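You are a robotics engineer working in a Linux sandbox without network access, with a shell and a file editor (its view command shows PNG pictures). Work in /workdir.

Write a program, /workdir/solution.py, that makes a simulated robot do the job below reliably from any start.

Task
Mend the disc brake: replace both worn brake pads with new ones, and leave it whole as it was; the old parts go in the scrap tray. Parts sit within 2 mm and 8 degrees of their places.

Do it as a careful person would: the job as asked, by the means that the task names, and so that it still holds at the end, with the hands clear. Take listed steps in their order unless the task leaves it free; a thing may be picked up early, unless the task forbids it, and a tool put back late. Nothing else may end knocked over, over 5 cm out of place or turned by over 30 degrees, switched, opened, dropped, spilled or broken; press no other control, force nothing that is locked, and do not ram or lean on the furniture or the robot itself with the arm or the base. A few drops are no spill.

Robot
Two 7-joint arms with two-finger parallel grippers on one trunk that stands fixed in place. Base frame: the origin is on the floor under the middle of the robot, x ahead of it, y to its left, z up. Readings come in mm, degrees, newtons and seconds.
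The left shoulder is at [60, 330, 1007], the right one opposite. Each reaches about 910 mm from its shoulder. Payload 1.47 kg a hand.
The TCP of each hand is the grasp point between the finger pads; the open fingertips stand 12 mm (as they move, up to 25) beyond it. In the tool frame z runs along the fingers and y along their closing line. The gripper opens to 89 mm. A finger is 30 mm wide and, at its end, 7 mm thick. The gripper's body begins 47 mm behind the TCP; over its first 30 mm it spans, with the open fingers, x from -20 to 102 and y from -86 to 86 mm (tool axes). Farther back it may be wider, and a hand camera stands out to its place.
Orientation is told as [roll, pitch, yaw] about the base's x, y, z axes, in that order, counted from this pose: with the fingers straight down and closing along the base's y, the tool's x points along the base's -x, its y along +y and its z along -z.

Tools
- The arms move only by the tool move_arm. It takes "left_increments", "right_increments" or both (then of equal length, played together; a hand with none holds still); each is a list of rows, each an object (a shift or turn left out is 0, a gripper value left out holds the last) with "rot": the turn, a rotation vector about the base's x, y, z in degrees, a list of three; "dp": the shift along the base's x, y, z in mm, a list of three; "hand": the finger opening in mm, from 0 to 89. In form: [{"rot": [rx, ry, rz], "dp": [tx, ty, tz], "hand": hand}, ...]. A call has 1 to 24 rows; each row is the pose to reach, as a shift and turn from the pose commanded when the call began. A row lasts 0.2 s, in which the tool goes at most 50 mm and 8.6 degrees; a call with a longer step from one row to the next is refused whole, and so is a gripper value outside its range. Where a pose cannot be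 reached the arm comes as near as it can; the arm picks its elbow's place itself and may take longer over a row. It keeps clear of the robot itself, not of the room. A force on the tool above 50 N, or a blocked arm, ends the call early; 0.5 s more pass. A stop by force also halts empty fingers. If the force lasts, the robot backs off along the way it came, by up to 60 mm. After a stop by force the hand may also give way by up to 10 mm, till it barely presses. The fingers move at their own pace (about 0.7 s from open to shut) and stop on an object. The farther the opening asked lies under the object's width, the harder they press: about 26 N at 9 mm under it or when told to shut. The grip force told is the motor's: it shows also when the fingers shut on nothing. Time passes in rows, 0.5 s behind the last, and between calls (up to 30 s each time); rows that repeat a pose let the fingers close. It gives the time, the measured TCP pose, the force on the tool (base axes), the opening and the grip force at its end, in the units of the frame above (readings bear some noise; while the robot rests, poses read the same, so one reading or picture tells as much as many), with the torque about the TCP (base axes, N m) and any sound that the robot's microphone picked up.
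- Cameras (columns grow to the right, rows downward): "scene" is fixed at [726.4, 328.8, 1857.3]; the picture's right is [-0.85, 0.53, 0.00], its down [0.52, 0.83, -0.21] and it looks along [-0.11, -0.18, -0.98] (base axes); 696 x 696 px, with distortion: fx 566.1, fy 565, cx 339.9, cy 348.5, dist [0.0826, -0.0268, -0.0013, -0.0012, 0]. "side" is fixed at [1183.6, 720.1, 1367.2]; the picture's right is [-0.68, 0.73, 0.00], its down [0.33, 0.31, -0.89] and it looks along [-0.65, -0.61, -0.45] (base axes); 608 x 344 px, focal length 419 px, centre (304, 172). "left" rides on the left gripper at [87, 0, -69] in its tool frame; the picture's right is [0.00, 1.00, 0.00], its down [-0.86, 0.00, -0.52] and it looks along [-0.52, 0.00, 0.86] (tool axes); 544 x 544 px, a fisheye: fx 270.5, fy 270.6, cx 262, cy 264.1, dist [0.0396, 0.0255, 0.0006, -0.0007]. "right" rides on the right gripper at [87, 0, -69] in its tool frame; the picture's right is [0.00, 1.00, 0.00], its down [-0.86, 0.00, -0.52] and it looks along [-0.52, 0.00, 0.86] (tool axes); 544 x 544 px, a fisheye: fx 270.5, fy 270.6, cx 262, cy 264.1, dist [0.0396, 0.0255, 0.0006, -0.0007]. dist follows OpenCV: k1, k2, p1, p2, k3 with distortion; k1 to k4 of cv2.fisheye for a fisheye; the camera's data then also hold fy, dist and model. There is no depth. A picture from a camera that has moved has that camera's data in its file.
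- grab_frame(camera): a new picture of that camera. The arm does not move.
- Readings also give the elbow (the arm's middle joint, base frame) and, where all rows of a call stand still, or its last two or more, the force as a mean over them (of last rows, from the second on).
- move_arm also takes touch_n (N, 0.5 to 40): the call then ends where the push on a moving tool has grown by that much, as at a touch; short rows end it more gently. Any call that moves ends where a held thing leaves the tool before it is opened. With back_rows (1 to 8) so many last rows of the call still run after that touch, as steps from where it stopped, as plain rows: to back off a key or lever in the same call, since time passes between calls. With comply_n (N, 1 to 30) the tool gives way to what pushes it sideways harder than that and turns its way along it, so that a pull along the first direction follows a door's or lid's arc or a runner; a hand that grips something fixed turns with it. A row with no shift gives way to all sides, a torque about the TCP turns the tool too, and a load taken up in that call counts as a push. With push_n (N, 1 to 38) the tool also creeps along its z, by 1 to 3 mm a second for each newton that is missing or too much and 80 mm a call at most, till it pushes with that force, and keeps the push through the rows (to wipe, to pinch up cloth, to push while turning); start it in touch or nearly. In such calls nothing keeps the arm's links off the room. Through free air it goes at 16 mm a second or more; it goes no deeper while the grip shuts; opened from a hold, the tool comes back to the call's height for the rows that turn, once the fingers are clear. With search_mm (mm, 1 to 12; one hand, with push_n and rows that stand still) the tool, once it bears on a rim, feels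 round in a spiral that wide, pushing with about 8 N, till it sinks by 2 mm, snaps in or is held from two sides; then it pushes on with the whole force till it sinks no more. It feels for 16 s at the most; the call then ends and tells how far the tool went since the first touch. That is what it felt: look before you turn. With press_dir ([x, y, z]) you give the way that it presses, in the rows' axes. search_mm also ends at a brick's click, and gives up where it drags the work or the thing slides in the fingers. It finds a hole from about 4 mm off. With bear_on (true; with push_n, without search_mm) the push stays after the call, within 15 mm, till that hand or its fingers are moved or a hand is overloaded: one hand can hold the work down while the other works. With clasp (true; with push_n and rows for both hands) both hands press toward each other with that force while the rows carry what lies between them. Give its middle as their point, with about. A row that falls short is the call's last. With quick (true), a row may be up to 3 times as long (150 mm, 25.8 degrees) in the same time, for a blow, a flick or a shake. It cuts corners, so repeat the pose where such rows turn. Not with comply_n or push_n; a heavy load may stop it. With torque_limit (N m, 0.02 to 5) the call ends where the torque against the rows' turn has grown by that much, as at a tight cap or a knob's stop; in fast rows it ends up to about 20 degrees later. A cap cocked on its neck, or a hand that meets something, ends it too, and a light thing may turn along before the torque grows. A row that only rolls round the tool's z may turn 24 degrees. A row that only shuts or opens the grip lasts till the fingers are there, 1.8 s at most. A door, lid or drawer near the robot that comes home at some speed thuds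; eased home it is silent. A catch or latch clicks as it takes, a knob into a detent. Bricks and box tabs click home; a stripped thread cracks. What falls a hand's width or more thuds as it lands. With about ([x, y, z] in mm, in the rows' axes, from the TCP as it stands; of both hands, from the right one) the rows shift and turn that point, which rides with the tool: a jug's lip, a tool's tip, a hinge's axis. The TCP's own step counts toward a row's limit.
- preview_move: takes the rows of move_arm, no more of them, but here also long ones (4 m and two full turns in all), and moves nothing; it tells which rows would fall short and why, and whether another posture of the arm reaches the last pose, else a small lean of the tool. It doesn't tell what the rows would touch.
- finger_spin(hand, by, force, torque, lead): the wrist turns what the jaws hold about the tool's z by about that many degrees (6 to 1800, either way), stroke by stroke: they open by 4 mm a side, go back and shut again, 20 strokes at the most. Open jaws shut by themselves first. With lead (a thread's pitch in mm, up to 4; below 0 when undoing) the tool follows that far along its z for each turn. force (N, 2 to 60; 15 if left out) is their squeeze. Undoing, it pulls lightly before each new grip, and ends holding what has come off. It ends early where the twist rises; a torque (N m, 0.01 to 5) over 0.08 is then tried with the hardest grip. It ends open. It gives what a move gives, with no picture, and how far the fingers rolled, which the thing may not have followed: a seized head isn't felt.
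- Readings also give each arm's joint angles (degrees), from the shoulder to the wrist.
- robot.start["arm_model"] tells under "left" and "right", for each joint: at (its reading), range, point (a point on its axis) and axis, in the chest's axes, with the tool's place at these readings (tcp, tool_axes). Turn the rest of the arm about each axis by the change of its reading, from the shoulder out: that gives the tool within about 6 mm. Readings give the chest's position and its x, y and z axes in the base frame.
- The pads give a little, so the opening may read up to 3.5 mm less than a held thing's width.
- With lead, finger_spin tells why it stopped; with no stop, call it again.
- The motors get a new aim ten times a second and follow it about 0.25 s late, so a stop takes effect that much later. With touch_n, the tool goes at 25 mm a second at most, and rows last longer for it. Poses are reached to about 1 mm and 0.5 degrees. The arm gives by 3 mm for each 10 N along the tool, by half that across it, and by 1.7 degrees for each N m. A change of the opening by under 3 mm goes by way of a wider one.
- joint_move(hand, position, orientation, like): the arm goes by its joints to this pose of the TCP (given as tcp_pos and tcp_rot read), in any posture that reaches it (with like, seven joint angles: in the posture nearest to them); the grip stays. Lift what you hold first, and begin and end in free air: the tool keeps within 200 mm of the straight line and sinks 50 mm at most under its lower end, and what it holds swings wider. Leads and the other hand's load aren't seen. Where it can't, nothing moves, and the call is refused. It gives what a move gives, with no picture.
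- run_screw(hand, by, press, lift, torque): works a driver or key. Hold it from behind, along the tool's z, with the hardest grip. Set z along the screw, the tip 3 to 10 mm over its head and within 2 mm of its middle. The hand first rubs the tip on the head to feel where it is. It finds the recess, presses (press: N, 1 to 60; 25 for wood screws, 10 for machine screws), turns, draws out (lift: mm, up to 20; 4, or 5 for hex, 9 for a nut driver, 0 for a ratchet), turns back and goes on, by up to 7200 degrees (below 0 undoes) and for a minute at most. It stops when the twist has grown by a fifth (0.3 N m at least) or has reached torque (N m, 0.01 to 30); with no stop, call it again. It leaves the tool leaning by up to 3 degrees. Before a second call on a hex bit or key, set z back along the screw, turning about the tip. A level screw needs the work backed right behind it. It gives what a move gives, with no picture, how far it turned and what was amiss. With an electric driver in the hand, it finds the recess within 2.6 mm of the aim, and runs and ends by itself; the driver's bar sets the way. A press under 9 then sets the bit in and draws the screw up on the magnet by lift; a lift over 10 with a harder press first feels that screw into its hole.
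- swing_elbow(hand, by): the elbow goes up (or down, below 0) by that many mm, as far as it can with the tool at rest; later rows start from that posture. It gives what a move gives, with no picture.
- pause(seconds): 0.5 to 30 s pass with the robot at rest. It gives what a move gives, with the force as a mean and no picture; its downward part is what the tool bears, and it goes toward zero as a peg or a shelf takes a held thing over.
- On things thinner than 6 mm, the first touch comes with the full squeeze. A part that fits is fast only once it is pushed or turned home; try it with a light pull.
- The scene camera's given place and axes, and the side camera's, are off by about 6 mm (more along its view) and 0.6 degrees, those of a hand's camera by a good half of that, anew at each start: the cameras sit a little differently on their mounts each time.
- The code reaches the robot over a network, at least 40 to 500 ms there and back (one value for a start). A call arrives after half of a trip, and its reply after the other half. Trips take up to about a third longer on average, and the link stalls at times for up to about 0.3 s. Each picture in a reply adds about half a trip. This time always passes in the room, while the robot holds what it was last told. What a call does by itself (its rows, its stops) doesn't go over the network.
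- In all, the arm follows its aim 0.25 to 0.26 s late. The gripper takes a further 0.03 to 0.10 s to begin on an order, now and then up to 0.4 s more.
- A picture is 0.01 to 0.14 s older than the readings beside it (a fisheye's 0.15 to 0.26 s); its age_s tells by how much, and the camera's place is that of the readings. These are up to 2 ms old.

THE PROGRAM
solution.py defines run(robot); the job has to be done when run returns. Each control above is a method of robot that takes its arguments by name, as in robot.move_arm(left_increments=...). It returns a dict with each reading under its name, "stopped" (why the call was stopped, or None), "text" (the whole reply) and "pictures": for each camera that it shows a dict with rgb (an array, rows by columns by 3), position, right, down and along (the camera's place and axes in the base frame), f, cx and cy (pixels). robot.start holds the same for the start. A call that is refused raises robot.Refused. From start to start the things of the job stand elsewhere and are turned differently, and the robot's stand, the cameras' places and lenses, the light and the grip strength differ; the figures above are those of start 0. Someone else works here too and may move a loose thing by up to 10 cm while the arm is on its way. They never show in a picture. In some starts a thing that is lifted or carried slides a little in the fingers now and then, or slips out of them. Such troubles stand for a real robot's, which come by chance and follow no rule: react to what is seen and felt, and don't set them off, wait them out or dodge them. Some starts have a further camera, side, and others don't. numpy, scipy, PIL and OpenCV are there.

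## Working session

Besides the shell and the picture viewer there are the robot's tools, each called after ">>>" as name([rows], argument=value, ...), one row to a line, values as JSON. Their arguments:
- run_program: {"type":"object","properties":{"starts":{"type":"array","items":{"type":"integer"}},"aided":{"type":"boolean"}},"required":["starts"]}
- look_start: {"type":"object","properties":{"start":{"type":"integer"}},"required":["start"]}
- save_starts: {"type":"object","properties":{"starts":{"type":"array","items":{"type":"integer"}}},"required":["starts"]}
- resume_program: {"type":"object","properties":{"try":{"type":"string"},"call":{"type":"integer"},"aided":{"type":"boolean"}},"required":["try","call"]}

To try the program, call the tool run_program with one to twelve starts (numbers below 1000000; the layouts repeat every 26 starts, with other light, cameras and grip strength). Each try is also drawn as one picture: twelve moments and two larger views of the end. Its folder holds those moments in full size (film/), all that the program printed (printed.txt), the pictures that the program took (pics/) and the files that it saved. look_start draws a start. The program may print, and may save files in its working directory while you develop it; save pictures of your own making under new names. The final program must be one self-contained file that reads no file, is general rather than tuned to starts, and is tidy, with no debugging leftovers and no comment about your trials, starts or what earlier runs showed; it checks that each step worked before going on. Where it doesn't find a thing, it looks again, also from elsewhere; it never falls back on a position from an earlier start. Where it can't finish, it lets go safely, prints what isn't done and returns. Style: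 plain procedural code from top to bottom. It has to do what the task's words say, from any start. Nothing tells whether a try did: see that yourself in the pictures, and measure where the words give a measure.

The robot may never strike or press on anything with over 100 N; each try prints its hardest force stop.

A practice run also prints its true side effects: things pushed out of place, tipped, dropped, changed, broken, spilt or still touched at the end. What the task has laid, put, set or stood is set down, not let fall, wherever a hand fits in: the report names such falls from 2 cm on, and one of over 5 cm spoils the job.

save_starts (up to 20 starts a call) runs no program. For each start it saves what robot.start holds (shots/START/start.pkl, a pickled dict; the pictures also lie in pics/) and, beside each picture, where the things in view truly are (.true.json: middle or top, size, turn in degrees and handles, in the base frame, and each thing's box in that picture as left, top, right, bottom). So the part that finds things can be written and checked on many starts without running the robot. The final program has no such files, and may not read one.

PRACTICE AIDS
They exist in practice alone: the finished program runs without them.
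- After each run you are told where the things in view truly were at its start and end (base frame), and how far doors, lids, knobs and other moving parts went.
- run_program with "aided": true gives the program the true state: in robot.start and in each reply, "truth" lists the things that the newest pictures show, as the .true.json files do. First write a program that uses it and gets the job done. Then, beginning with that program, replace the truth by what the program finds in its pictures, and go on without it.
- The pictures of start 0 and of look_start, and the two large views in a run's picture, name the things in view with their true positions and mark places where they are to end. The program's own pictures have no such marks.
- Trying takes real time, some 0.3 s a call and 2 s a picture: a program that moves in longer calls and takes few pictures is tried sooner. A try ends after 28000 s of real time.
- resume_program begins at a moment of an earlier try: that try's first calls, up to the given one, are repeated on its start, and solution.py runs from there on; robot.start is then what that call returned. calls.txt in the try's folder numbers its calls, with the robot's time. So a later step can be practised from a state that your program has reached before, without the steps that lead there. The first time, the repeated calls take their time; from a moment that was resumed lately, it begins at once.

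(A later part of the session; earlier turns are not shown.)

```bash
cd /workdir; cat src/h_*.py
```

```text
# ---------------------------------------------------------------- finding the loose parts

CHANCE = np.random.default_rng(1)


def middle_of(name):
    """The middle of the part's coloured portion."""
    boxes = part_boxes(name)[:PARTS[name]["coloured"]]
    return ((boxes[:, :3, 3] - boxes[:, 3, :3]).min(0) + (boxes[:, :3, 3] + boxes[:, 3, :3]).max(0)) / 2


def alike(name):
    """The other things of the part's colour."""
    colour = PARTS[name]["colour"]
    return join(placed(world["tray"], TRAY) if colour == "yellow" else join(),
                *[placed(pose, part_boxes(other)) for other, pose in world["parts"].items()
                  if other != name and PARTS[other]["colour"] == colour])


def colour_shares(view, colour, pixels, blur):
    """How surely the pixels show a part of this colour. Black tells nothing, nor dull blue in front of the blue stand."""
    def shares(shade):
        return sample(cv2.GaussianBlur(colour_map(view, shade), (0, 0), blur), pixels)

    if colour != "blue":
        return np.maximum(shares(colour), shares("black") / 2)
    on_stand = covers(view, pixels, grown(placed(world["brake"], STAND), 0.7)) & ~covers(view, pixels, placed(world["brake"], CALIPER))
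    return np.maximum(shares("blue"), shares("dull blue") * np.where(on_stand, 0.35, 1))


def lines_of_sight(name, views, middle, spacing):
    """Rays round the middle: origins, directions, free lengths and how much each speaks for the part (-1 to 1)."""
    grid = combinations(*[np.arange(-40, 40, spacing)] * 2).T
    grid, lines = grid[length(grid) < 40], []
    for view in views:
        eye = eye_pose(view)[:3, 3]
        across = unit(np.cross(middle - eye, view["given"][:3, 1]))
        points = middle + grid @ [across, unit(np.cross(middle - eye, across))]
        pixels, directions = project(view, points), unit(points - eye)
        shares = colour_shares(view, PARTS[name]["colour"], pixels, 0.4 * spacing * view["f"] / length(middle - eye))
        enter, leave = trace(eye, directions, grown(surroundings([name]), -0.5))
        free = np.where((enter < leave) & (enter > 0), enter, 2000).min(1, initial=2000)
        weights = (2 * shares - 1) * inside(view, pixels) * sample(view["free"], pixels) * spacing ** 2
        weights[covers(view, pixels, grown(alike(name), 0.5))] = 0
        lines.append(np.c_[np.tile(eye, (len(grid), 1)), directions, free, weights])
    return np.concatenate(lines)


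def agreement(name, poses, lines):
    """For each pose of the part, the summed say of the rays that meet its coloured faces, and the most it could be."""
    totals, coloured = [], PARTS[name]["coloured"]
    for some in np.array_split(poses, len(poses) * len(lines) // 30000 + 1):
        enter, leave = trace(carry(inverse(some), lines[:, :3]), lines[:, 3:6] @ some[:, :3, :3], part_boxes(name))
        depths = np.where(enter < leave, enter, np.inf)
        met = depths[..., :coloured].min(2) < np.minimum(lines[:, 6], depths[..., coloured:].min(2, initial=np.inf))
        totals.append([met @ lines[:, 7], met @ (lines[:, 7] != 0).astype(float) * np.abs(lines[:, 7]).max()])
    return np.concatenate(totals, 1)


def shows(name, view, pose):
    """How well, from -1 to 1, a view bears out that the part has this pose; 0 if it can't tell."""
    total, most = agreement(name, pose[None], lines_of_sight(name, [view], carry(pose, middle_of(name)), 1.5))[:, 0]
    return total / max(most, 60)


def stands_out(name, view, seat):
    """How far, by the view, the part stands out of a seat; infinite if it doesn't show there."""
    rises, lines = np.arange(-3, 25, 0.5), lines_of_sight(name, [view], carry(seat["pose"], middle_of(name)), 1.2)
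    totals = agreement(name, shift(*np.outer(unit(seat["out"]), rises)) @ seat["pose"], lines)[0]
    return rises[totals.argmax()] if totals.max() > 20 else np.inf


def polish(name, views, lines, frame, mounting, leeway, values=np.zeros(6)):
    """Move the frame, by about its leeway in the three shifts and turns, till the mounted part's edges fit the views.

    The shape may swell a little, as blur makes it do. Returns the change, starting from values, and its quality, 1 being good.
    """
    def model(values):
        return placed(frame @ nudge(values[:-1] @ free) @ mounting, grown(PARTS[name]["looks"], values[-1]))

    free = np.eye(6)[leeway > 0]
    values, share = fit_edges(views, model, np.append(free @ values, 0), np.append(free @ leeway, 0.15) ** -2.0, surroundings([name]))
    total, most = agreement(name, frame[None] @ nudge(values[:-1] @ free) @ mounting, lines)[:, 0]
    return values[:-1] @ free, share * max(total, 0) / max(most, 100) / PARTS[name]["clear"]


def jostle(freedom, *shape):
    return CHANCE.normal(size=shape + (6,)) * [1, 1, 1, 3, 3, 3] * freedom


def match_colour(name, frames, mounting, freedom, doubt, coarse, fine):
    """The few frames, near those given, in which the mounted part agrees best with the coarse and then the fine rays.

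    The frames vary by the three shifts and turns that freedom marks; doubt tells, in mm, how far poses are from likely ones.
    """
    scores = agreement(name, frames @ mounting, coarse)[0]
    for keep, spread, lines in ((80, 3, coarse), (60, 3, coarse), (40, 2, coarse), (30, 1.5, coarse),
                                (16, 1, fine), (10, 0.7, fine), (8, 0.5, fine), (6, 0.3, fine)):
        steps = jostle(freedom, keep, 24) * spread * (np.arange(24) > 0)[:, None]
        trials = (frames[np.argsort(-scores)[:keep], None] @ nudge(steps)).reshape(-1, 4, 4)
        scores = (agreement(name, trials @ mounting, lines)[0] / (1 + 0.02 / spread * doubt(trials @ mounting))).reshape(keep, 24)
        frames, scores = trials[24 * np.arange(keep) + scores.argmax(1)], scores.max(1)
    return frames[np.argsort(-scores)]


def coarse_and_fine(name, views, middle):
    return [lines_of_sight(name, views, middle, share * PARTS[name]["grain"]) for share in (2, 1)]


def locate(name, views, near):
    """The pose of a part that rests on something close to a point, and how well it fits the views."""
    def unrest(poses):
        return np.maximum(np.abs(clearance(placed(poses, part_boxes(name)), others)) - 0.7, 0)

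    def settle(frame):
        change, quality = polish(name, views, fine, frame, centring, np.repeat([1.0, 2.0], 3))
        return frame @ nudge(change), quality / (1 + 0.1 * unrest(frame[None] @ nudge(change) @ centring)[0])

    others, centring, (coarse, fine) = surroundings([name]), shift(*-middle_of(name)), coarse_and_fine(name, views, near)
    frames = shift(*(near + CHANCE.normal(0, 3, (5000, 3))).T)
    frames[:, :3, :3] = Rotation.from_quat(CHANCE.normal(size=(5000, 4))).as_matrix()
    if name in world["parts"] and length(carry(world["parts"][name], middle_of(name)) - near) < 20:
        frames[0] = world["parts"][name] @ inverse(centring)
    frames = join(frames[:1], match_colour(name, frames, centring, 1, unrest, coarse, fine))
    if name == "pin":
        frames = join(frames, shift(*frames[1, :3, 3]) @ turn(Z, range(0, 360, 10)) @ turn(Y, 5))
    fits = [settle(frame) for frame in frames]
    for _ in range(6):
        fits.append(settle(max(fits, key=lambda fit: fit[1])[0] @ nudge(jostle(1))))
    frame, quality = max(fits, key=lambda fit: fit[1])
    if name == "pin":
        frame = frame @ turn(X, np.degrees(np.arctan2(-frame[2, 1], frame[2, 2])))
    return frame @ centring, quality


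def slip_seen(name, view, pivot, mounting):
    """The shift and turn about the pivot, between the fingers, by which a held part has left its place.

    One view tells little of shifts along its line of sight, so slips are taken to be as small as it allows.
    """
    def doubt(poses):
        return length(carry(inverse(pivot) @ poses @ inverse(mounting), [[0, 0, 0]])[:, 0] * [1, 1, 0.3]) / 2

    leeway = np.array([0, 1, 3, 0, 0, 0] if name == "pin" else [0.8, 0.7, 3, 0, 3, 0])
    coarse, fine = coarse_and_fine(name, [view], carry(pivot @ mounting, middle_of(name)))
    slips = CHANCE.normal(size=(900, 6)) * leeway * [3, 1, 1.5, 1, 7, 1]
    frames = match_colour(name, pivot @ nudge(slips), mounting, leeway > 0, doubt, coarse, fine)
    fits = [polish(name, [view], fine, pivot, mounting, leeway + np.abs(slip) * [0.3, 0, 0.6, 0, 1, 0] * (leeway > 0), slip)
            for slip in [np.zeros(6), *np.hstack(difference(np.eye(4), inverse(pivot) @ frames))]]
    slip, quality = max(fits, key=lambda fit: fit[1])
    world['dbg']=fits
    return (quality > 0.33) * (slip if quality > 1.2 * fits[0][1] else fits[0][0])


def likeliest_place(name, views, centre, reach, rejected=()):
    """The point within reach of the centre at which the views agree best on the part's colour, or None."""
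    steps, heights = np.arange(-reach, reach, 4.0), np.array([4.0, 14, 26, 44, 100])
    points = combinations(heights + world["bench"], steps + centre[0], steps + centre[1]).T[:, [1, 2, 0]].reshape(len(heights), -1, 3)
    votes, voters = np.zeros((2,) + points.shape[:2])
    for view in views:
        eye, pixels = eye_pose(view)[:3, 3], project(view, points)
        weights = inside(view, pixels) * sample(view["free"], pixels) * 250 / length(points - eye)
        weights[:3] *= ~hidden(points[1], eye, surroundings([name]))
        shares = sample(colour_map(view, PARTS[name]["colour"]), pixels)
        shares[shares > 0] *= ~covers(view, pixels[shares > 0], grown(alike(name), 3))
        votes, voters = votes + weights * shares, voters + weights
    blur = part_boxes(name)[0, 3, 1] / 8 * np.array([0, 1, 1])
    votes, voters = (gaussian_filter(values.reshape(len(heights), len(steps), -1), blur).ravel() for values in (votes, voters))
    points = points.reshape(-1, 3)
    scores = votes / (voters + 0.3) - length(points - centre) / 3000
    for height, thing, span in ((44, "rack", 160), (100, "brake", 55)):
        scores[(points[:, 2] == world["bench"] + height) & (length((points - world[thing][:3, 3])[:, :2]) > span)] = 0
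    for point in rejected:
        scores[length((points - point)[:, :2]) < 25] = 0
    return points[scores.argmax()] if scores.max() > 0.08 else None
```

```bash
cd /workdir; cat src/i_*.py
```

```text
# ---------------------------------------------------------------- planning grasps and seats

FINGER_GAP, STEEP = 3.5, -0.35
ESCAPES = np.array([distance * unit(Z + lean * turn(Z, yaw)[:3, 0]) for distance in (15, 25, 40, 60, 85)
                    for lean, yaw in [(0, 0)] + [(0.7, yaw) for yaw in range(0, 360, 45)]])


def loose_seat(pose, place, cost=0.0):
    return dict(pose=pose, place=place, out=8 * Z, steps=None, cost=cost)


def fixture_seats(name, place):
    poses, out, steps, entered, push = SEATS[place, PARTS[name]["kind"]]
    axes = world[place][:3, :3]
    return [dict(pose=world[place] @ pose, place=place, out=axes @ out, steps=np.array(steps) @ axes.T, entered=entered, push=push, cost=0.0)
            for pose in poses]


def seat_of(name):
    """Where the part is: in a seat of a fixture, though maybe not home, or loose."""
    pose = world["parts"][name]
    for seat in fixture_seats(name, "brake") + fixture_seats(name, "rack"):
        offset, twist = difference(seat["pose"], pose)
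        rise = offset @ unit(seat["out"])
        if length(offset - rise * unit(seat["out"])) < 5 and rise < 0.8 * length(seat["out"]) and length(twist) < 15:
            return dict(seat, home=seat["pose"], pose=pose, rise=rise)
    in_tray = np.abs(carry(inverse(world["tray"]) @ pose, middle_of(name))) < TRAY[0, 3, :3] + [-6, -6, 28]
    return loose_seat(pose, "tray" if in_tray.all() else "bench")


def lying(name, spot, lean, yaw):
    """The part's poses with its lowest corner over the spot's level."""
    poses = turn(Z, yaw) @ turn(Y, lean) @ shift(*-middle_of(name))
    boxes = placed(poses, part_boxes(name))
    lowest = (boxes[..., 2, 3] - (np.abs(boxes[..., 2, :3]) * boxes[..., 3, :3]).sum(-1)).min(-1)
    return spot @ shift(0.0, 0.0, -lowest) @ poses


def tray_seats(name):
    """Ways to lay the part in the tray; the flatter it lies when let go, the better."""
    x, y, lean, yaw = combinations((-26, 0, 26), (-11, 0, 11), (-90, -75, -60, -45, -25, 25, 45, 60, 72), range(0, 360, 45))
    poses = lying(name, world["tray"] @ shift(x, y, 4.0), lean, yaw)
    walls = join(placed(world["tray"], TRAY[1:]), surroundings([name, "tray"])[1:])
    gaps = clearance(placed(poses, part_boxes(name)), walls, 6)
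    costs = 8 * np.cos(np.radians(lean)) ** 3 + 4 / np.maximum(gaps, 0.1) + 2 * (x == 0)
    return [loose_seat(pose, "tray", cost) for pose, cost in zip(poses[gaps > 2], costs[gaps > 2])]


def bench_seats(name):
    """Ways to lay the part down on bare bench near the rack."""
    places = carry(world["rack"], combinations(range(-150, 151, 30), range(-30, 211, 30), [0]).T)
    ground = places[:, None] + spots(12, (-42, 42, -42, 42, 0, 0))
    wood, seen = np.zeros((2,) + ground.shape[:2])
    for view in world["survey"]:
        pixels = project(view, ground)
        shown = inside(view, pixels) * sample(view["free"], pixels) * ~hidden(ground, eye_pose(view)[:3, 3], surroundings())
        wood, seen = wood + shown * sample(colour_map(view, "wood"), pixels), seen + shown
    room = clearance(placed(shift(*places.T), solid((0, 0, 0, 0, 5, 150))), surroundings([name])[1:], 90)
    room *= (wood / (seen + 0.1)).mean(1) > 0.7
    chosen = []
    while room.max() > 40 and len(chosen) < 6:
        chosen.append(places[room.argmax()])
        room[length(places - chosen[-1]) < 50] = 0
    rests = PARTS[name]["rests"]
    leans, yaws = combinations([*rests, *([-60, -30, 0, 30, 55] if holder_of(name) else [])], range(0, 360, 30))
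    return [loose_seat(pose, "bench", 50 * (lean not in rests))
            for place in chosen for pose, lean in zip(lying(name, shift(*place), leans, yaws), leans)]


def free_seats(name, place):
    if place in ("tray", "bench"):
        return tray_seats(name) if place == "tray" else bench_seats(name)
    in_the_way = [placed(pose, part_boxes(other)) for other, pose in world["parts"].items() if other != name
                  and (PARTS[other]["kind"] == PARTS[name]["kind"] or seat_of(other)["place"] != "brake")]
    return [seat for seat in fixture_seats(name, place) if clearance(
        placed(shift(*np.outer(seat["out"], [0, 0.5, 1])) @ seat["pose"], part_boxes(name)), join(*in_the_way)).min() > 1.5]


def hand_at(tools, width, opening):
    """The room that the hand takes as it shuts from the opening on the width; its body counts as bulkier than it is."""
    boxes = gripper(width, opening)
    boxes[8:] = grown(boxes[8:], 2.5)
    return placed(tools, boxes)


def make_grasps(tools, width, opening, costs):
    """Records of the tool's pose and the hand's room in the part's frame, the fingers' two widths and the cost."""
    boxes = hand_at(tools, width, opening)
    grasps = np.zeros(len(tools), [("tool", float, (4, 4)), ("room", float, boxes.shape[1:]),
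                                   ("width", float), ("opening", float), ("cost", float)])
    for field, values in zip(grasps.dtype.names, (tools, boxes, width, opening, costs)):
        grasps[field] = values
    return grasps


def grasp_choices(hand, name, poses, skew=0.0):
    """Ways to grip the part from above in any of the poses, square to its faces or by chance up to skew degrees off.

    A scant hold costs, and so does a poor sight of the end that leads.
    """
    part, choices = PARTS[name], []
    table = combinations(range(-180, 180, 15), (0, 180), (1, 2.4, 4, 6, 8, 10.5, 13), (-10, -7, -3.5, 0, 3.5, 7, 10))
    for rank, grip in enumerate(part["grips"]):
        tilt, flip, bite, aside = np.tile(table, 6) if skew else table
        frame, (depth, half, height) = np.vstack([grip[:3], [0, 0, 0, 1]]), grip[3, :3]
        tip, opening = tip_length(2 * half), 2 * half + 2 * FINGER_GAP + skew / 3
        askew = CHANCE.uniform(-1, 1, (len(tilt), 3)) * [skew, min(skew, 7), skew]
        tools = frame @ turn(Y, tilt) @ turn(askew) @ shift(aside, 0.0, tip - bite) @ turn(Z, flip) @ DOWNWARD
        costs = np.sqrt(rank) + np.abs(aside) / 25 + np.maximum(8 - bite, 0) / 10 + length(askew[:, ::2]) / 4
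        downward = (np.unique(poses[:, 2, :3].round(2), axis=0) @ tools[:, :3, 2].T < STEEP).any(0)
        tools, costs = tools[downward], costs[downward]
        local = carry(inverse(tools) @ frame, spots(1.5, *[(-depth, depth, y, y, -height, height) for y in (-half, half)]))
        cover = (np.abs(local[..., 0]) < np.where(local[..., 2] < tip - 2.5, 15, 12.5)) & (local[..., 2] < tip)
        cover = np.min([side.mean(1) for side in np.split(cover, 2, 1)], 0)
        tools, costs = tools[cover > 0.5], (costs + 9 * (1 - cover))[cover > 0.5]
        eyes = carry(tools, world[hand]["lens"][None])[:, 0]
        costs += np.maximum(8 - angle_between(frame[:3, 3] - eyes, part["lead"] - eyes), 0) / 3
        usable = clearance(placed(tools, gripper(opening - 4, opening)[:6]), part["boxes"], 2) > 0.8
        choices.append(make_grasps(tools[usable], 2 * half, opening, costs[usable]))
    return np.concatenate(choices)


def between_fingers(way, tool):
    """The way without its share along the fingers' closing line."""
    return way - tool[..., :3, 1] * (way * tool[..., :3, 1]).sum(-1, keepdims=True)


def holding_costs(hand, name, seats, grasps):
    """For each seat and grasp, the cost of holding the part there and drawing it out; infinite if that can't be done."""
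    fixed, costs = surroundings([name]), np.full((len(seats), len(grasps)), np.inf)
    poses, outs = (np.array([seat[key] for seat in seats]).reshape(shape) for key, shape in (("pose", (-1, 4, 4)), ("out", (-1, 3))))
    pairs = np.argwhere(poses[:, 2, :3] @ grasps["tool"][:, :3, 2].T < STEEP)
    for some in np.array_split(pairs, len(pairs) // 2000 + 1):
        s, g = some.T
        gaps = np.full(len(s), np.inf)
        for share, things in ((0, fixed[:1]), (0, fixed), (1, fixed), (0.5, fixed), (0.2, fixed)):
            ways = between_fingers(outs[s], poses[s] @ grasps["tool"][g])
            gaps = np.minimum(gaps, clearance(placed(shift(*share * ways.T) @ poses[s], grasps["room"][g]), things, 5))
            s, g, gaps = s[gaps > 0.3], g[gaps > 0.3], gaps[gaps > 0.3]
        if len(s):
            tools = poses[s] @ grasps["tool"][g]
            joints, reached = postures(hand, tools)
            reached &= solve(hand, shift(*(outs[s] + ESCAPES[0]).T) @ tools, joints, 5)[1]
            arm_gaps = clearance(arm_boxes(hand, joints), no_go([name]), 40)
            lean = angle_between(tools[:, :3, 2], -Z) / 45
            cost = (3 / (gaps + 0.3) + 20 / np.maximum(arm_gaps, 1) + lean ** 2 + lean ** 6 / 2
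                    + 8 / (np.maximum(limit_margin(hand, joints), 0) + 4))
            costs[s, g] = np.where(reached & (arm_gaps > FREE_AIR + 4), cost, np.inf)
    return costs


def way_out(hand, name, seat, grasp):
    """The tool's poses from the seat to free air, with or without the part, and the posture at their end; or None."""
    fixed, held = surroundings([name]), placed(inverse(grasp["tool"]), part_boxes(name))
    home, opened = seat["pose"] @ grasp["tool"], gripper(grasp["opening"])
    start = shift(*between_fingers(seat["out"], home)) @ home
    ends = shift(*ESCAPES.T) @ start
    joints, free = solve(hand, ends, np.repeat(postures(hand, start[None])[0], len(ends), 0), 8)
    left_behind = placed(seat["pose"], part_boxes(name))
    free &= arm_clearance(hand, joints, join(hand_at(np.eye(4), grasp["width"], grasp["opening"]), held), no_go([name])) > FREE_AIR + 1
    free &= clearance(placed(ends, opened), left_behind) > FREE_AIR + 1
    drawn_out = placed(shift(*np.outer(start[:3, 3] - home[:3, 3], [0, 0.3, 0.6, 1])) @ home, held)
    gaps = clearance(drawn_out, fixed)
    free &= seat["steps"] is not None or gaps.min() > min(gaps[0], 0) - 1
    for share in (0.05, 0.12, 0.25, 0.45, 0.7):
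        tools = shift(*share * ESCAPES.T) @ start
        free &= clearance(hand_at(tools, grasp["width"], grasp["opening"]), fixed) > 1
        free &= clearance(placed(tools, held), fixed) > min(gaps[-1], 1) - 0.5
        free &= clearance(placed(tools, opened), left_behind) > 0.8
    if not free.any():
        return None
    return dict(hand=hand, seat=seat, grasp=grasp, poses=[home, start, ends[free.argmax()]], joints=joints[free.argmax()])


def best_transfer(hand, name, seats, whim=0.0, skew=0.0):
    """The way by which to take the part (None if it is held) and the way by which to put it in a seat; or None."""
    held = world[hand]["holds"] == name
    if held:
        grasps, costs = world[hand]["grasp"][None], np.zeros(1)
    else:
        grasps = grasp_choices(hand, name, world["parts"][name][None], skew)
        costs = grasps["cost"] + holding_costs(hand, name, [seat_of(name)], grasps)[0] + whim * CHANCE.random(len(grasps))
        usable = np.argsort(costs)[:min(np.isfinite(costs).sum(), 20000 // (len(seats) + 1))]
        grasps, costs = grasps[usable], costs[usable]
    table = holding_costs(hand, name, seats, grasps) + costs
    table += (np.array([seat["cost"] for seat in seats]) + whim * CHANCE.random(len(seats)))[:, None]
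    for _ in range(40):
        if not np.isfinite(table).any():
            break
        s, g = np.unravel_index(table.argmin(), table.shape)
        taking = None if held else way_out(hand, name, seat_of(name), grasps[g])
        putting = way_out(hand, name, seats[s], grasps[g])
        if putting and (held or taking):
            return taking, putting
        table[s if held or taking else slice(None), g] = np.inf
    return None


def with_onward_costs(hand, name, seats, goals):
    """The seats, each with the cost added of going on from it to one of the goals; a high one where that can't be done."""
    grasps = grasp_choices(hand, name, np.array([goal["pose"] for goal in goals]).reshape(-1, 4, 4))
    costs = holding_costs(hand, name, goals, grasps) + np.array([goal["cost"] for goal in goals])[:, None]
    costs = grasps["cost"] + costs.min(0, initial=np.inf)
    onward = (holding_costs(hand, name, seats, grasps[np.isfinite(costs)]) + costs[np.isfinite(costs)]).min(1, initial=40)
    return [dict(seat, cost=seat["cost"] + cost) for seat, cost in zip(seats, onward)]


def next_transfer(name, place, whim):
    """The ways for the part's next move toward the place: straight there, or else to the rack or bench for a new grip.

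    The brake is served from the rack alone, where the part stands square. A hold that fails three times is given up.
    """
    holder, now = holder_of(name), seat_of(name)["place"]
    stations = {"brake": ["brake", "rack", "bench"], "rack": ["rack", "bench"], "tray": ["tray", "bench"], "bench": ["bench"]}[place]
    if place == "brake" and (holder or now not in ("brake", "rack")):
        stations = stations[1:]
    if holder and world[holder]["tries"] >= 3:
        stations = ["bench"]
    hands = [holder] if holder else [world["best hand"], other_hand(world["best hand"])]
    for skew, hand, station in itertools.product((0,) if holder else (0, 10, 18, 25, 25), hands, stations):
        if station != now or station != "rack" or place == "rack" or holder:
            seats = free_seats(name, station)
            if holder:
                seats = list(itertools.compress(seats, np.isfinite(holding_costs(hand, name, seats, world[hand]["grasp"][None]))))
            if station == "bench":
                seats = with_onward_costs(world["best hand"], name, seats, free_seats(name, "tray" if place == "tray" else "rack"))
            ways = best_transfer(hand, name, seats, whim, skew)
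            if ways:
                return ways
    raise Trouble("there is no way to move the %s" % name)
```

```bash
cd /workdir; cat src/j_*.py src/k_*.py; cat tail_dbg.py dev.py
```

```text
# ---------------------------------------------------------------- handling a part

def look_over(points):
    """Fresh views of the bench round the points, from the fixed camera and from high above."""
    use(world["best hand"])
    views = []
    for point in points:
        views.append(look_at(world["hand"], point[None], (400, 470, 540), views))
    return views + [take_picture("scene")]


def tray_has_moved(view):
    """Whether the view shows bare bench where the tray should be."""
    points = carry(world["tray"], spots(8, (-50, 50, -35, 35, 6, 6)))
    pixels = project(view, points)
    in_the_way = join(surroundings(["tray"]), placed(view["tool"], load_of(view["camera"])))
    shown = inside(view, pixels) * sample(view["free"], pixels) * ~hidden(points, eye_pose(view)[:3, 3], grown(in_the_way, 3))
    return shown @ sample(colour_map(view, "wood"), pixels) > 0.1 * shown.sum() + 3


def follow_tray():
    """Find the tray anew; what lay in it has gone along."""
    before, contents = world["tray"], [name for name in world["parts"] if seat_of(name)["place"] == "tray"]
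    look_round(["tray"], [take_picture("scene")])
    move = max(world["tray"] @ EITHER_WAY @ inverse(before), key=lambda move: move[0, 0])
    world["parts"].update({name: move @ world["parts"][name] for name in contents})


def take_in(name, pose):
    """Note the part's pose as it was seen, but for what its seat or the bench settles better than pictures do."""
    world["parts"][name] = pose
    world["unsure"].discard(name)
    seat, head = seat_of(name), PARTS[name]["grips"][0, :3, 3]
    if abs(seat.get("rise", np.inf)) < 2.5:
        x, y, _ = (carry(inverse(seat["home"]) @ pose, head) - head) * (seat["place"] == "rack")
        world["parts"][name] = seat["home"] @ (shift(x) if name == "pin" else shift(0, y) @ turn(Y, np.degrees(x / head[2])))
    x, y, _ = carry(pose, middle_of(name))
    for rest in lying(name, shift(x, y, world["bench"]), PARTS[name]["rests"], np.degrees(np.arctan2(-pose[0, 1], pose[1, 1]))):
        offset, twist = difference(pose, rest)
        if length(offset) < 2 and length(twist) < 3:
            world["parts"][name] = rest


def find(name):
    """Take a close look at the part: where it is thought to be, or else wherever its colour shows."""
    known, rejected, overview = name in world["parts"], [], world["survey"]
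    centre = near = carry(world["parts"][name], middle_of(name)) if known else world["rack"][:3, 3]
    for search in range(6):
        if search % 2:
            overview = look_over(carry(world["brake"], [[-60, -110, 0], [60, 0, 0], [-60, 90, 0]]))
        if search or not known:
            near = likeliest_place(name, overview, centre, 380, rejected)
        if near is None:
            continue
        views, hands = [], [world["best hand"], other_hand(world["best hand"])]
        while len(views) < 3 and near is not None and hands:
            try:
                use(hands[0])
                views.append(look_at(hands[0], near + spots(12, (-18, 18, -18, 18, 0, 8)), (130, 170, 220), views, [name]))
            except Trouble:
                hands.pop(0)
        if any(tray_has_moved(view) for view in views):
            follow_tray()
        spot, fits = likeliest_place(name, views, near, 28), [(None, 0)]
        while spot is not None and len(fits) < 5 and fits[-1][1] < 0.75:
            fits.append(locate(name, views, spot))
        pose, quality = max(fits, key=lambda fit: fit[1])
        if quality > 0.33:
            return take_in(name, pose)
        rejected.append(near)
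    raise Trouble("the %s is nowhere to be seen" % name)


def gripping(hand):
    grasp = world[hand]["grasp"]
    return grasp["width"] - 4.5 < opening_of(hand) < grasp["opening"] - 4 and world["readings"][hand + "_gripper_force"] > 8


def let_go(hand):
    """Open the fingers; what they held is taken to be where they are, till it has been looked at."""
    name, grasp = world[hand]["holds"], world[hand]["grasp"]
    world["parts"][name] = tool_pose(hand) @ inverse(grasp["tool"])
    world["unsure"].add(name)
    world[hand]["holds"] = None
    set_opening(hand, grasp["opening"])


def withdraw(hand, poses, force):
    """Go back from a seat to free air. A part that sticks at three tries, or slips, is left behind."""
    for pose in poses[1:]:
        for pull in range(6):
            if slide(hand, pose, step=3 if pull else 5, rest=0, touch_n=force + 2 * pull):
                break
            if world[hand]["holds"] and (pull == 2 or not gripping(hand)):
                let_go(hand)
        else:
            raise Trouble("the %s hand is caught" % hand)


def take(name, way):
    """Grip the part and bring it to free air."""
    hand, grasp, (home, start, hover) = way["hand"], way["grasp"].copy(), way["poses"]
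    use(hand)
    set_opening(hand, grasp["opening"])
    travel(hand, way["joints"], hover)
    world["unsure"].add(name)
    if way["seat"]["place"] != "brake" and shows(name, picture_at_rest(hand), world["parts"][name]) < -0.15:
        raise Trouble("the %s is no longer where it was" % name)
    if slide(hand, start, step=4, rest=0, touch_n=3):
        slide(hand, home, step=2, touch_n=3)
    offset, twist = difference(np.eye(4), inverse(home) @ tool_pose(hand))
    if length(offset) < 2:
        grasp["tool"] = grasp["tool"] @ nudge(np.append(offset, twist) * [1, 0, 1, 0, 1, 0])
        world[hand].update(holds=name, grasp=grasp, tries=0)
        set_opening(hand, max(grasp["width"] - 12, 0))
        if not gripping(hand):
            let_go(hand)
    withdraw(hand, way["poses"], 20 if way["seat"]["place"] == "brake" else 10)
    if world[hand]["holds"] != name or not gripping(hand):
        raise Trouble("the %s did not come away in the fingers" % name)
    world["unsure"].discard(name)


def measure_hold(hand, view):
    """See whether the part has plainly slid in the fingers, and if so take its new place there. Returns how far it went."""
    name, grasp = world[hand]["holds"], world[hand]["grasp"]
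    pivot, pose = view["tool"] @ shift(0, 0, tip_length(grasp["width"]) - 5), view["tool"] @ inverse(grasp["tool"])
    slid = pivot @ nudge(slip_seen(name, view, pivot, inverse(pivot) @ pose) * [1, 0, 1, 0, 1, 0]) @ inverse(pivot) @ pose
    ends = [PARTS[name]["lead"], PARTS[name]["grips"][0, :3, 3]]
    moved = carry(slid, ends) - carry(pose, ends)
    if length(np.cross(moved, unit(carry(pose, ends) - eye_pose(view)[:3, 3]))).max() < 1.2:
        return 0.0
    grasp["tool"] = inverse(slid) @ view["tool"]
    return length(moved).max()


def feel_in(hand, home, seat):
    """Bring the held part home; where it meets a rim, lift it a little and try beside that. True once it is in.

    The arm ends each move a little off its aim, so the middle of the search is tried again and again. Only a part that has
    entered is pushed firmly: it may rub, and the pin has to line up the holes and snap into its catch.
    """
    def shortfall():
        return (tool_pose(hand)[:3, 3] - home[:3, 3]) @ axis

    axis, grid = unit(seat["out"]), combinations(range(-4, 5), (0, -1, 1) if seat["steps"][1].any() else (0,)).T
    pattern = grid[np.argsort(length(grid * [1, 1.8]), kind="stable")] @ seat["steps"]
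    pattern = np.concatenate([pattern[:1], pattern[:3], pattern[:19]])
    centre, tried, deepest, short = np.zeros(3), 0, np.inf, length(seat["out"])
    for _ in range(45):
        beside = centre + pattern[tried]
        if deepest < np.inf:
            slide(hand, shift(*2.5 * axis) @ world[hand]["aim"], rest=0)
            slide(hand, shift(*beside + axis * (short + 2.5)) @ home, rest=1, touch_n=6)
        slide(hand, shift(*beside - 2.5 * axis) @ home, step=1.2, touch_n=min(3.5 + tried / 4, 8))
        if shortfall() < seat["entered"] and gripping(hand) and (shortfall() > 1.3 or seat["place"] == "brake"):
            slide(hand, shift(*beside - seat["push"] / 4 * axis) @ home, step=1.2, touch_n=seat["push"] * min(0.6 + tried / 20, 1))
        short = shortfall()
        if short < 1.3 or not gripping(hand):
            return gripping(hand)
        if short < deepest - 1.5 < np.inf:
            centre, tried = (beside + tool_pose(hand)[:3, 3] - home[:3, 3] - short * axis) / 2, 0
        tried, deepest = tried + 1, min(short, deepest)
        if tried == len(pattern) or (short < 4 and tried > 3):
            break
    return short < 4


def put(name, way):
    """Carry the held part to its seat, set it in, let go and leave."""
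    hand, seat = way["hand"], way["seat"]
    world[hand]["tries"] += 1
    travel(hand, way["joints"], way["poses"][2])
    view = picture_at_rest(hand)
    if not gripping(hand):
        raise Trouble("the %s has slipped out" % name)
    if seat["place"] == "tray" and tray_has_moved(view):
        follow_tray()
        raise Trouble("the tray is no longer where it was")
    if measure_hold(hand, view) > 5:
        raise Trouble("the %s has slid in the fingers" % name)
    poses = seat["pose"] @ world[hand]["grasp"]["tool"] @ inverse(way["poses"][0]) @ way["poses"]
    down = slide(hand, poses[1], step=4, rest=0, touch_n=3)
    if down and seat["steps"] is not None:
        down = feel_in(hand, poses[0], seat)
    elif down:
        down = not slide(hand, shift(0, 0, -6) @ poses[0], step=1.2, touch_n=2.5) and tool_pose(hand)[2, 3] < poses[0][2, 3] + 7
    if down or not gripping(hand):
        let_go(hand)
    withdraw(hand, poses, 20)
    if not down:
        raise Trouble("the %s did not go into its place" % name)
    if seat["place"] == "brake":
        view = picture_at_rest(hand)
        if abs(stands_out(name, view, seat)) < 2.5 if name == "pin" else shows(name, view, seat["pose"]) > 0:
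            take_in(name, seat["pose"])


def is_in(name, place):
    if holder_of(name) or name in world["unsure"]:
        return False
    seat = seat_of(name)
    return seat["place"] == place and seat.get("rise", 0) < 2.5


def bring(name, place):
    """Move the part, by as many transfers as it takes, till it is seen to be in the place."""
    setbacks = 0
    for _ in range(24):
        if name in world["unsure"]:
            find(name)
        if is_in(name, place):
            return
        if setbacks > 6:
            break
        taking, putting = next_transfer(name, place, min(setbacks, 3))
        if not ((taking is None or attempt(take, name, taking)) and attempt(put, name, putting)):
            setbacks += 1
            world["readings"] = world["robot"].pause(seconds=1)
            if holder_of(name) and not gripping(holder_of(name)):
                let_go(holder_of(name))
    raise Trouble("the %s could not be brought to the %s" % (name, place))


# ---------------------------------------------------------------- the job

def search_brake(views):
    """Find the brake roughly: in the first views, or else with the arms out of the way and from the hands."""
    for hand in HANDS:
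        rise = world["bench"] + TALLEST + 60 - tool_pose(hand)[2, 3]
        if rise > 0:
            slide(hand, shift(0, 0, rise) @ tool_pose(hand))
    for hand, x, y in [("right", 520, -100), ("right", 480, -420), ("left", 520, 100), ("left", 480, 420), (None, 0, 0)]:
        brake = find_brake(views)[0]
        if brake is not None:
            return set_brake(brake)
        if hand:
            use(hand)
            views += [look_at(hand, np.array([[x, y, world["bench"]]]), (480, 540, 600)), take_picture("scene")]
    raise Trouble("the brake is nowhere to be seen")


def survey(views):
    """Find the fixtures, choose the working hand, and gauge its camera on the bolts of brake and rack."""
    search_brake(views)
    spans = {hand: length(world["brake"][:3, 3] - world[hand]["points"][0]) - 15 * (hand == "right") for hand in HANDS}
    hand = world["best hand"] = "right" if spans["right"] < 620 else min(spans, key=spans.get)
    use(hand)
    views = views + [take_picture("scene")]
    overview, close = look_round(FINDERS, views), []
    world["surveyed"] = True
    for _ in range(9):
        brake = find_brake(close if len(close) >= 5 else views + overview)[0] if len(close) in (0, 5, 7) else None
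        if brake is not None:
            set_brake(brake)
        if len(close) >= 5 and calibrate(hand, close):
            break
        close.append(look_at(hand, bolt_points(), (210, 260, 330), close))
    else:
        raise Trouble("the bolts of brake and rack can't be made out")
    seat_old_parts()
    world["survey"] = overview + close
    world["tray"] = next(pose for pose in (find_tray(world["survey"])[0], world["tray"]) if pose is not None)


def prepare(robot):
    """Look the bench over, and put new pads away that lie where the pin and the spacer are to wait."""
    survey(wake(robot))
    for name in NEW_PADS:
        find(name)
    waiting = join(*[placed(fixture_seats(name, "rack")[0]["pose"], part_boxes(name)) for name in ("pin", "spacer")])
    for name in NEW_PADS:
        if clearance(placed(world["parts"][name][None], part_boxes(name)), waiting)[0] < 14:
            attempt(bring, name, "rack")
            set_down(world["hand"])


def set_down(hand):
    """Be rid of what the hand holds: in the rack, on the bench, or else on whatever is below."""
    name = world[hand]["holds"]
    for place in ("rack", "bench", "bench"):
        if world[hand]["holds"]:
            attempt(lambda: put(name, next_transfer(name, place, 1)[1]))
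    if world[hand]["holds"]:
        above = world[hand]["aim"]
        slide(hand, shift(0, 0, world["bench"] - above[2, 3]) @ above, step=4, touch_n=3)
        let_go(hand)
        slide(hand, above, step=4, touch_n=10)


def work_through(steps):
    """Take the steps in turn and strike off those that are done. If one new pad can't be fitted yet, the other goes first."""
    failures = 0
    while steps and failures < 4:
        if attempt(bring, *steps[0]):
            steps.pop(0)
            continue
        failures += 1
        set_down(world["hand"])
        world["unsure"].add(steps[0][0])
        if {name for name, _ in steps[:2]} == set(NEW_PADS):
            steps[:2] = steps[1::-1]


def leave():
    """Set down whatever is held, and take the hand away from the bench."""
    hand = world["hand"]
    set_down(hand)
    for _ in range(3):
        if attempt(stand_by, hand):
            break
        slide(hand, shift(0, 0, 40) @ world[hand]["aim"], step=5, touch_n=8)


def run(robot):
    steps = [("pin", "rack"), ("spacer", "rack"), *[(name, "tray") for name in WORN_PADS],
             *[(name, "brake") for name in NEW_PADS], ("spacer", "brake"), ("pin", "brake")]
    if attempt(prepare, robot):
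        attempt(work_through, steps)
    attempt(leave)
    if steps:
        print("Not done:", ", ".join("%s to the %s" % step for step in steps))
    else:
        print("The brake has its new pads, and the worn ones are in the scrap tray.")


import pickle, time, sys
np.set_printoptions(precision=2,suppress=True,linewidth=200)
LOG=[];TR={}
def _t(): return '%6.1f'%world['readings']['t']
def _B(P):
    return inverse(world['brake'])@P
def _pd(P):
    L=_B(P);return '%s x%s z%s'%(L[:3,3].round(2),L[:3,0].round(2),L[:3,2].round(3))
def _slim(v): return {k:x for k,x in v.items() if k not in('tone','log')}
def _snap(): 
    import copy
    return copy.deepcopy({k:(v if k!='readings' else {a:b for a,b in v.items() if a!='pictures'}) for k,v in world.items() if k not in('robot','dbg','survey')})
def _wrap(name,after=None,before=None):
    f=globals()[name]
    def g(*a,**k):
        if before: before(*a,**k)
        t0=time.process_time();r=f(*a,**k)
        if after: after(r,time.process_time()-t0,*a,**k)
        return r
    globals()[name]=g
def _slide(r,dt,hand,target,**k):
    R=world['readings'];heard=[l for l in R['text'].split('\n') if 'heard' in l]
    if 'brake' in world and (not r or heard or k.get('opening',99)<opening_of(hand)-2 or VERB):
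        e=world['brake'][:3,:3].T@(tool_pose(hand)[:3,3]-target[:3,3])
        print(_t(),'   slide',_B(tool_pose(hand))[:3,3],'err',e,'F',(world['brake'][:3,:3].T@R[hand+'_contact_force']).round(1),'w',opening_of(hand),R[hand+'_gripper_force'],k.get('touch_n',''),('T' if "row's line" in R['stopped'] else R['stopped'][:200]) if not r else '',*heard)
VERB=False
_wrap('slide',_slide)
def _gd(name,g):
    gr=PARTS[name]['grips'];T=g['tool']
    k=min([k for k in range(len(gr)) if abs(2*gr[k,3,1]-g['width'])<.01],key=lambda k:length(carry(inverse(T),gr[k,:3,3])-[0,0,20]))
    G=inverse(np.vstack([gr[k,:3],[0,0,0,1]]))@T;c=inverse(G)[:3,3]
    return 'g%d th%d%s b%.0f a%.0f'%(k,round(np.degrees(np.arctan2(-G[0,2],-G[2,2]))),'f' if G[1,1]<0 else '',tip_length(g['width'])-c[2],c[0])
_wrap('next_transfer',lambda r,dt,name,place,whim:print(_t(),'PLAN',name,'->',r[1]['seat']['place'],r[1]['hand'],_gd(name,r[1]['grasp']),_pd(r[1]['seat']['pose']),'cpu%.0f'%dt))
def _loc(r,dt,name,views,near):
    LOG.append(dict(kind='locate',name=name,views=[_slim(v) for v in views],pose=r[0],quality=r[1],world=_snap()))
    print(_t(),'  locate',name,_pd(r[0]),'q%.2f cpu%.0f'%(r[1],dt))
_wrap('locate',_loc)
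def _slip(r,dt,name,view,pivot,mounting):
    P=pivot@nudge(r)@mounting;F=world['dbg'];lead=PARTS[name]['lead']
    LOG.append(dict(kind='hold',name=name,views=[_slim(view)],pose=P,quality=F[0][1],world=_snap()))
    print(_t(),'  hold',name,r[[0,1,2,4]].round(1),'lead',(world['brake'][:3,:3].T@(carry(P,lead)-carry(pivot@mounting,lead))).round(1),'q%.2f/%.2f'%(F[0][1],max(f[1] for f in F)))
_wrap('slip_seen',_slip)
_wrap('measure_hold',lambda r,dt,*a:r and print('         applied %.1f'%r))
def _shows(r,dt,name,view,pose):
    LOG.append(dict(kind='shows',name=name,views=[_slim(view)],pose=pose,quality=r,world=_snap()));print(_t(),'  shows',name,'%.2f'%r)
_wrap('shows',_shows)
def _so(r,dt,name,view,seat):
    LOG.append(dict(kind='out',name=name,views=[_slim(view)],pose=seat['pose'],quality=r,world=_snap()));print(_t(),'  stands out',name,r)
_wrap('stands_out',_so)
_wrap('follow_tray',lambda r,dt:print(_t(),'TRAY MOVED',_pd(world['tray'])))
_wrap('survey',lambda r,dt,v:print(_t(),'SURVEY',world['best hand'],world['brake'][:3,3],[(n,None if world[n] is None else _B(world[n])[:2,3].round()) for n in FINDERS],'cpu%.0f'%dt))
def attempt(action,*arguments):
    import traceback
    try: action(*arguments)
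    except Exception as trouble:
        print(_t(),'Setback:',trouble)
        if not isinstance(trouble,Trouble): print('BUG',traceback.format_exc())
        return False
    return True
_run=run
class _Proxy:
    def __init__(s,r): s.r=r
    def __getattr__(s,k): return getattr(s.r,k)
    def joint_move(s,**k):
        try: return s.r.joint_move(**k)
        except s.r.Refused as e: print(_t(),'REFUSED',joints_of(k['hand']).round(),np.round(k['like']),e);raise
def run(robot):
    try: _run(_Proxy(robot))
    finally:
        print('END',_t())
        print(('.'*99+'\n')*22)
        pickle.dump(dict(log=LOG,world=_snap(),survey=[_slim(v) for v in world.get('survey',[])]),open('log.pkl','wb'))
import lib, numpy as np, cv2, itertools
from lib import start, frame_true, save, grid, loadpic
np.set_printoptions(precision=2,suppress=True,linewidth=200)
def wire(im,c,boxes,col,scale=1,off=(0,0)):
    for b in boxes:
        for ax in range(3):
            for s in itertools.product((-1,1),repeat=2):
                w=np.zeros((8,3));w[:,ax]=np.linspace(-1,1,8);w[:,[a for a in range(3) if a!=ax]]=s
                P=(w*b[3,:3])@b[:3,:3].T+b[:3,3]
                if ((P-c['position'])@c['along']).min()<10: continue
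                uv=(lib.project(c,P)+.5)*scale-.5+off
                if np.abs(uv).max()<5000: cv2.polylines(im,[np.int32(uv*8)],False,col,1,cv2.LINE_AA,3)
import main as M
def oldview(path,tool=None,opening=89):
    c=loadpic(path); cam=c.get('camera') or path.split('_')[-1][:-4]
    g=M.shift(*c['position']); g[:3,:3]=M.Rotation.from_matrix(np.stack([c['right'],c['down'],c['along']],1)).as_matrix()
    t=g@M.inverse(CAM)
    M.tool_pose=lambda h:t; M.opening_of=lambda h:opening
    return M.make_view(cam,c)
CAM=M.shift(87.,0,-69); CAM[:3,:3]=M.Rotation.from_matrix(np.array([[0,1,0],[-0.856,0,-0.517],[-0.517,0,0.856]]).T).as_matrix()
def asdict(v):
    e=M.eye_pose(v); c=dict(v); c['position']=e[:3,3]; c['right'],c['down'],c['along']=e[:3,:3].T; return c
def closeup(v,target,mm=70,size=480,boxes=(),others=None,gamma=0.6,wires=(),text=None):
    c=asdict(v); target=np.array(target,float); d=np.linalg.norm(c['position']-target)
    w=lib.virt(c,target,-c['down'],size*d/mm,(size,size)); im=(255*(w['rgb']/255.)**gamma).astype(np.uint8)
    for b in boxes:
        i,wh,ax=M.outer_edges(b); P=M.box_points(b,i,wh)
        P=P[M.outline(v,b,P,b[i,:3,ax],M.join() if others is None else others)[0]]
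        for u in lib.project(w,P) if len(P) else []:
            if abs(u).max()<5000: cv2.circle(im,(int(u[0]*8),int(u[1]*8)),int(8*size/400),(255,255,0),-1,cv2.LINE_AA,3)
    for b in wires: wire(im,w,b,(0,255,0))
    if text: cv2.putText(im,text,(3,16),0,0.5,(255,255,255),1,cv2.LINE_AA)
    return im
def boot(s):
    st=start(s);W=M.world;W.clear();W['readings']=st;W['bench']=820.
    chest=M.shift(*st['chest position']);chest[:3,:3]=np.array(st['chest axes']).T;W['chest']=chest
    for h in M.HANDS: W[h]=M.build_arm(st['arm_model'][h],chest)
    return st
def yawof(T): return np.degrees(np.arctan2(T[1,0],T[0,0]))
def wrap(a,p=360): return (a+p/2)%p-p/2
def alltruth(s):
    d={}
    for k in (s%26,s%26+26):
        if k<46:
            for n,v in frame_true(k)[2].items():
                if len(v)>len(d.get(n,[])): d[n]=v
    return d
import pickle, glob
def loadlog(run):
    L=pickle.load(open(glob.glob(f'/workdir/runs/{run}/log.pkl')[0],'rb'))
    M.world.clear();M.world.update(L['world'])
    for k,vs in L.items():
        if k in('world','truth'): continue
        for v in vs: M.develop(v) if hasattr(M,'develop') else v.update(tone=16*np.sqrt(v['rgb'].astype(np.float32)),log=np.log(cv2.GaussianBlur(v['rgb'].astype(np.float32),(0,0),0.7)+8))
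    return L
def truebrake(s):
    O,a,d=frame_true(s%26); return M.shift(*O,820.)@M.turn(M.Z,a)
def logof(s): return loadlog(('013' if s in(0,2,3,4,5,6,7,8,9,10) else '014' if s<18 else '015')+'_start%d'%s)
def truepads(L): return [t for t in L['truth'] if t['name']=='new brake pad'][:2]
def fullworld(s):
    L=logof(s);W=M.world;W['parts']={};rack=W['rack'];M.set_brake(W['brake']);W['rack']=rack
    R={**pickle.load(open('/workdir/p0.pkl','rb')),**pickle.load(open('/workdir/p1.pkl','rb'))}
    for i,n in enumerate(M.NEW_PADS): W['parts'][n]=R[s,i]
    for h in M.HANDS: W[h]['holds']=None;W[h]['links']=M.build_arm(start(s)['arm_model'][h],W['chest'])['links']
    W['hand']=L['cal'][0]['camera'];W['survey']=L['over'][1:]+L['cal']
    return L
    
def gdesc(name,g):
    gr=M.PARTS[name]['grips'];T=g['tool']
    ks=[k for k in range(len(gr)) if abs(2*gr[k,3,1]-g['width'])<.01]
    k=min(ks,key=lambda k:np.linalg.norm(M.carry(M.inverse(T),gr[k,:3,3])-[0,0,20]))
    G=M.inverse(np.vstack([gr[k,:3],[0,0,0,1]]))@T;c=M.inverse(G)[:3,3]
    return 'g%d th%d%s b%.0f a%.0f'%(k,round(np.degrees(np.arctan2(-G[0,2],-G[2,2]))),'f' if G[1,1]<0 else '',M.tip_length(g['width'])-c[2],c[0])
def truefurniture(L):
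    W=M.world
    for t in L['truth']:
        if t['name']=='scrap tray': W['tray']=M.shift(*t['centre'][:2],820.)@M.turn(M.Z,t['yaw'])
def stripped():
    W=M.world
    for n in M.WORN_PADS: W['parts'].pop(n)
    for n in ('pin','spacer'): W['parts'][n]=M.fixture_seats(n,'rack')[0]['pose']

def develop(v):
    v=dict(v);v.update(tone=16*np.sqrt(v['rgb'].astype(np.float32)),log=np.log(cv2.GaussianBlur(v['rgb'].astype(np.float32),(0,0),0.7)+8));return v
def entry(run,i):
    L=pickle.load(open(glob.glob(f'/workdir/runs/{run}/log.pkl')[0],'rb'));e=L['log'][i]
    M.world.clear();M.world.update(e['world']);M.world['survey']=[develop(v) for v in L['survey']]
    e['views']=[develop(v) for v in e['views']];return e
```

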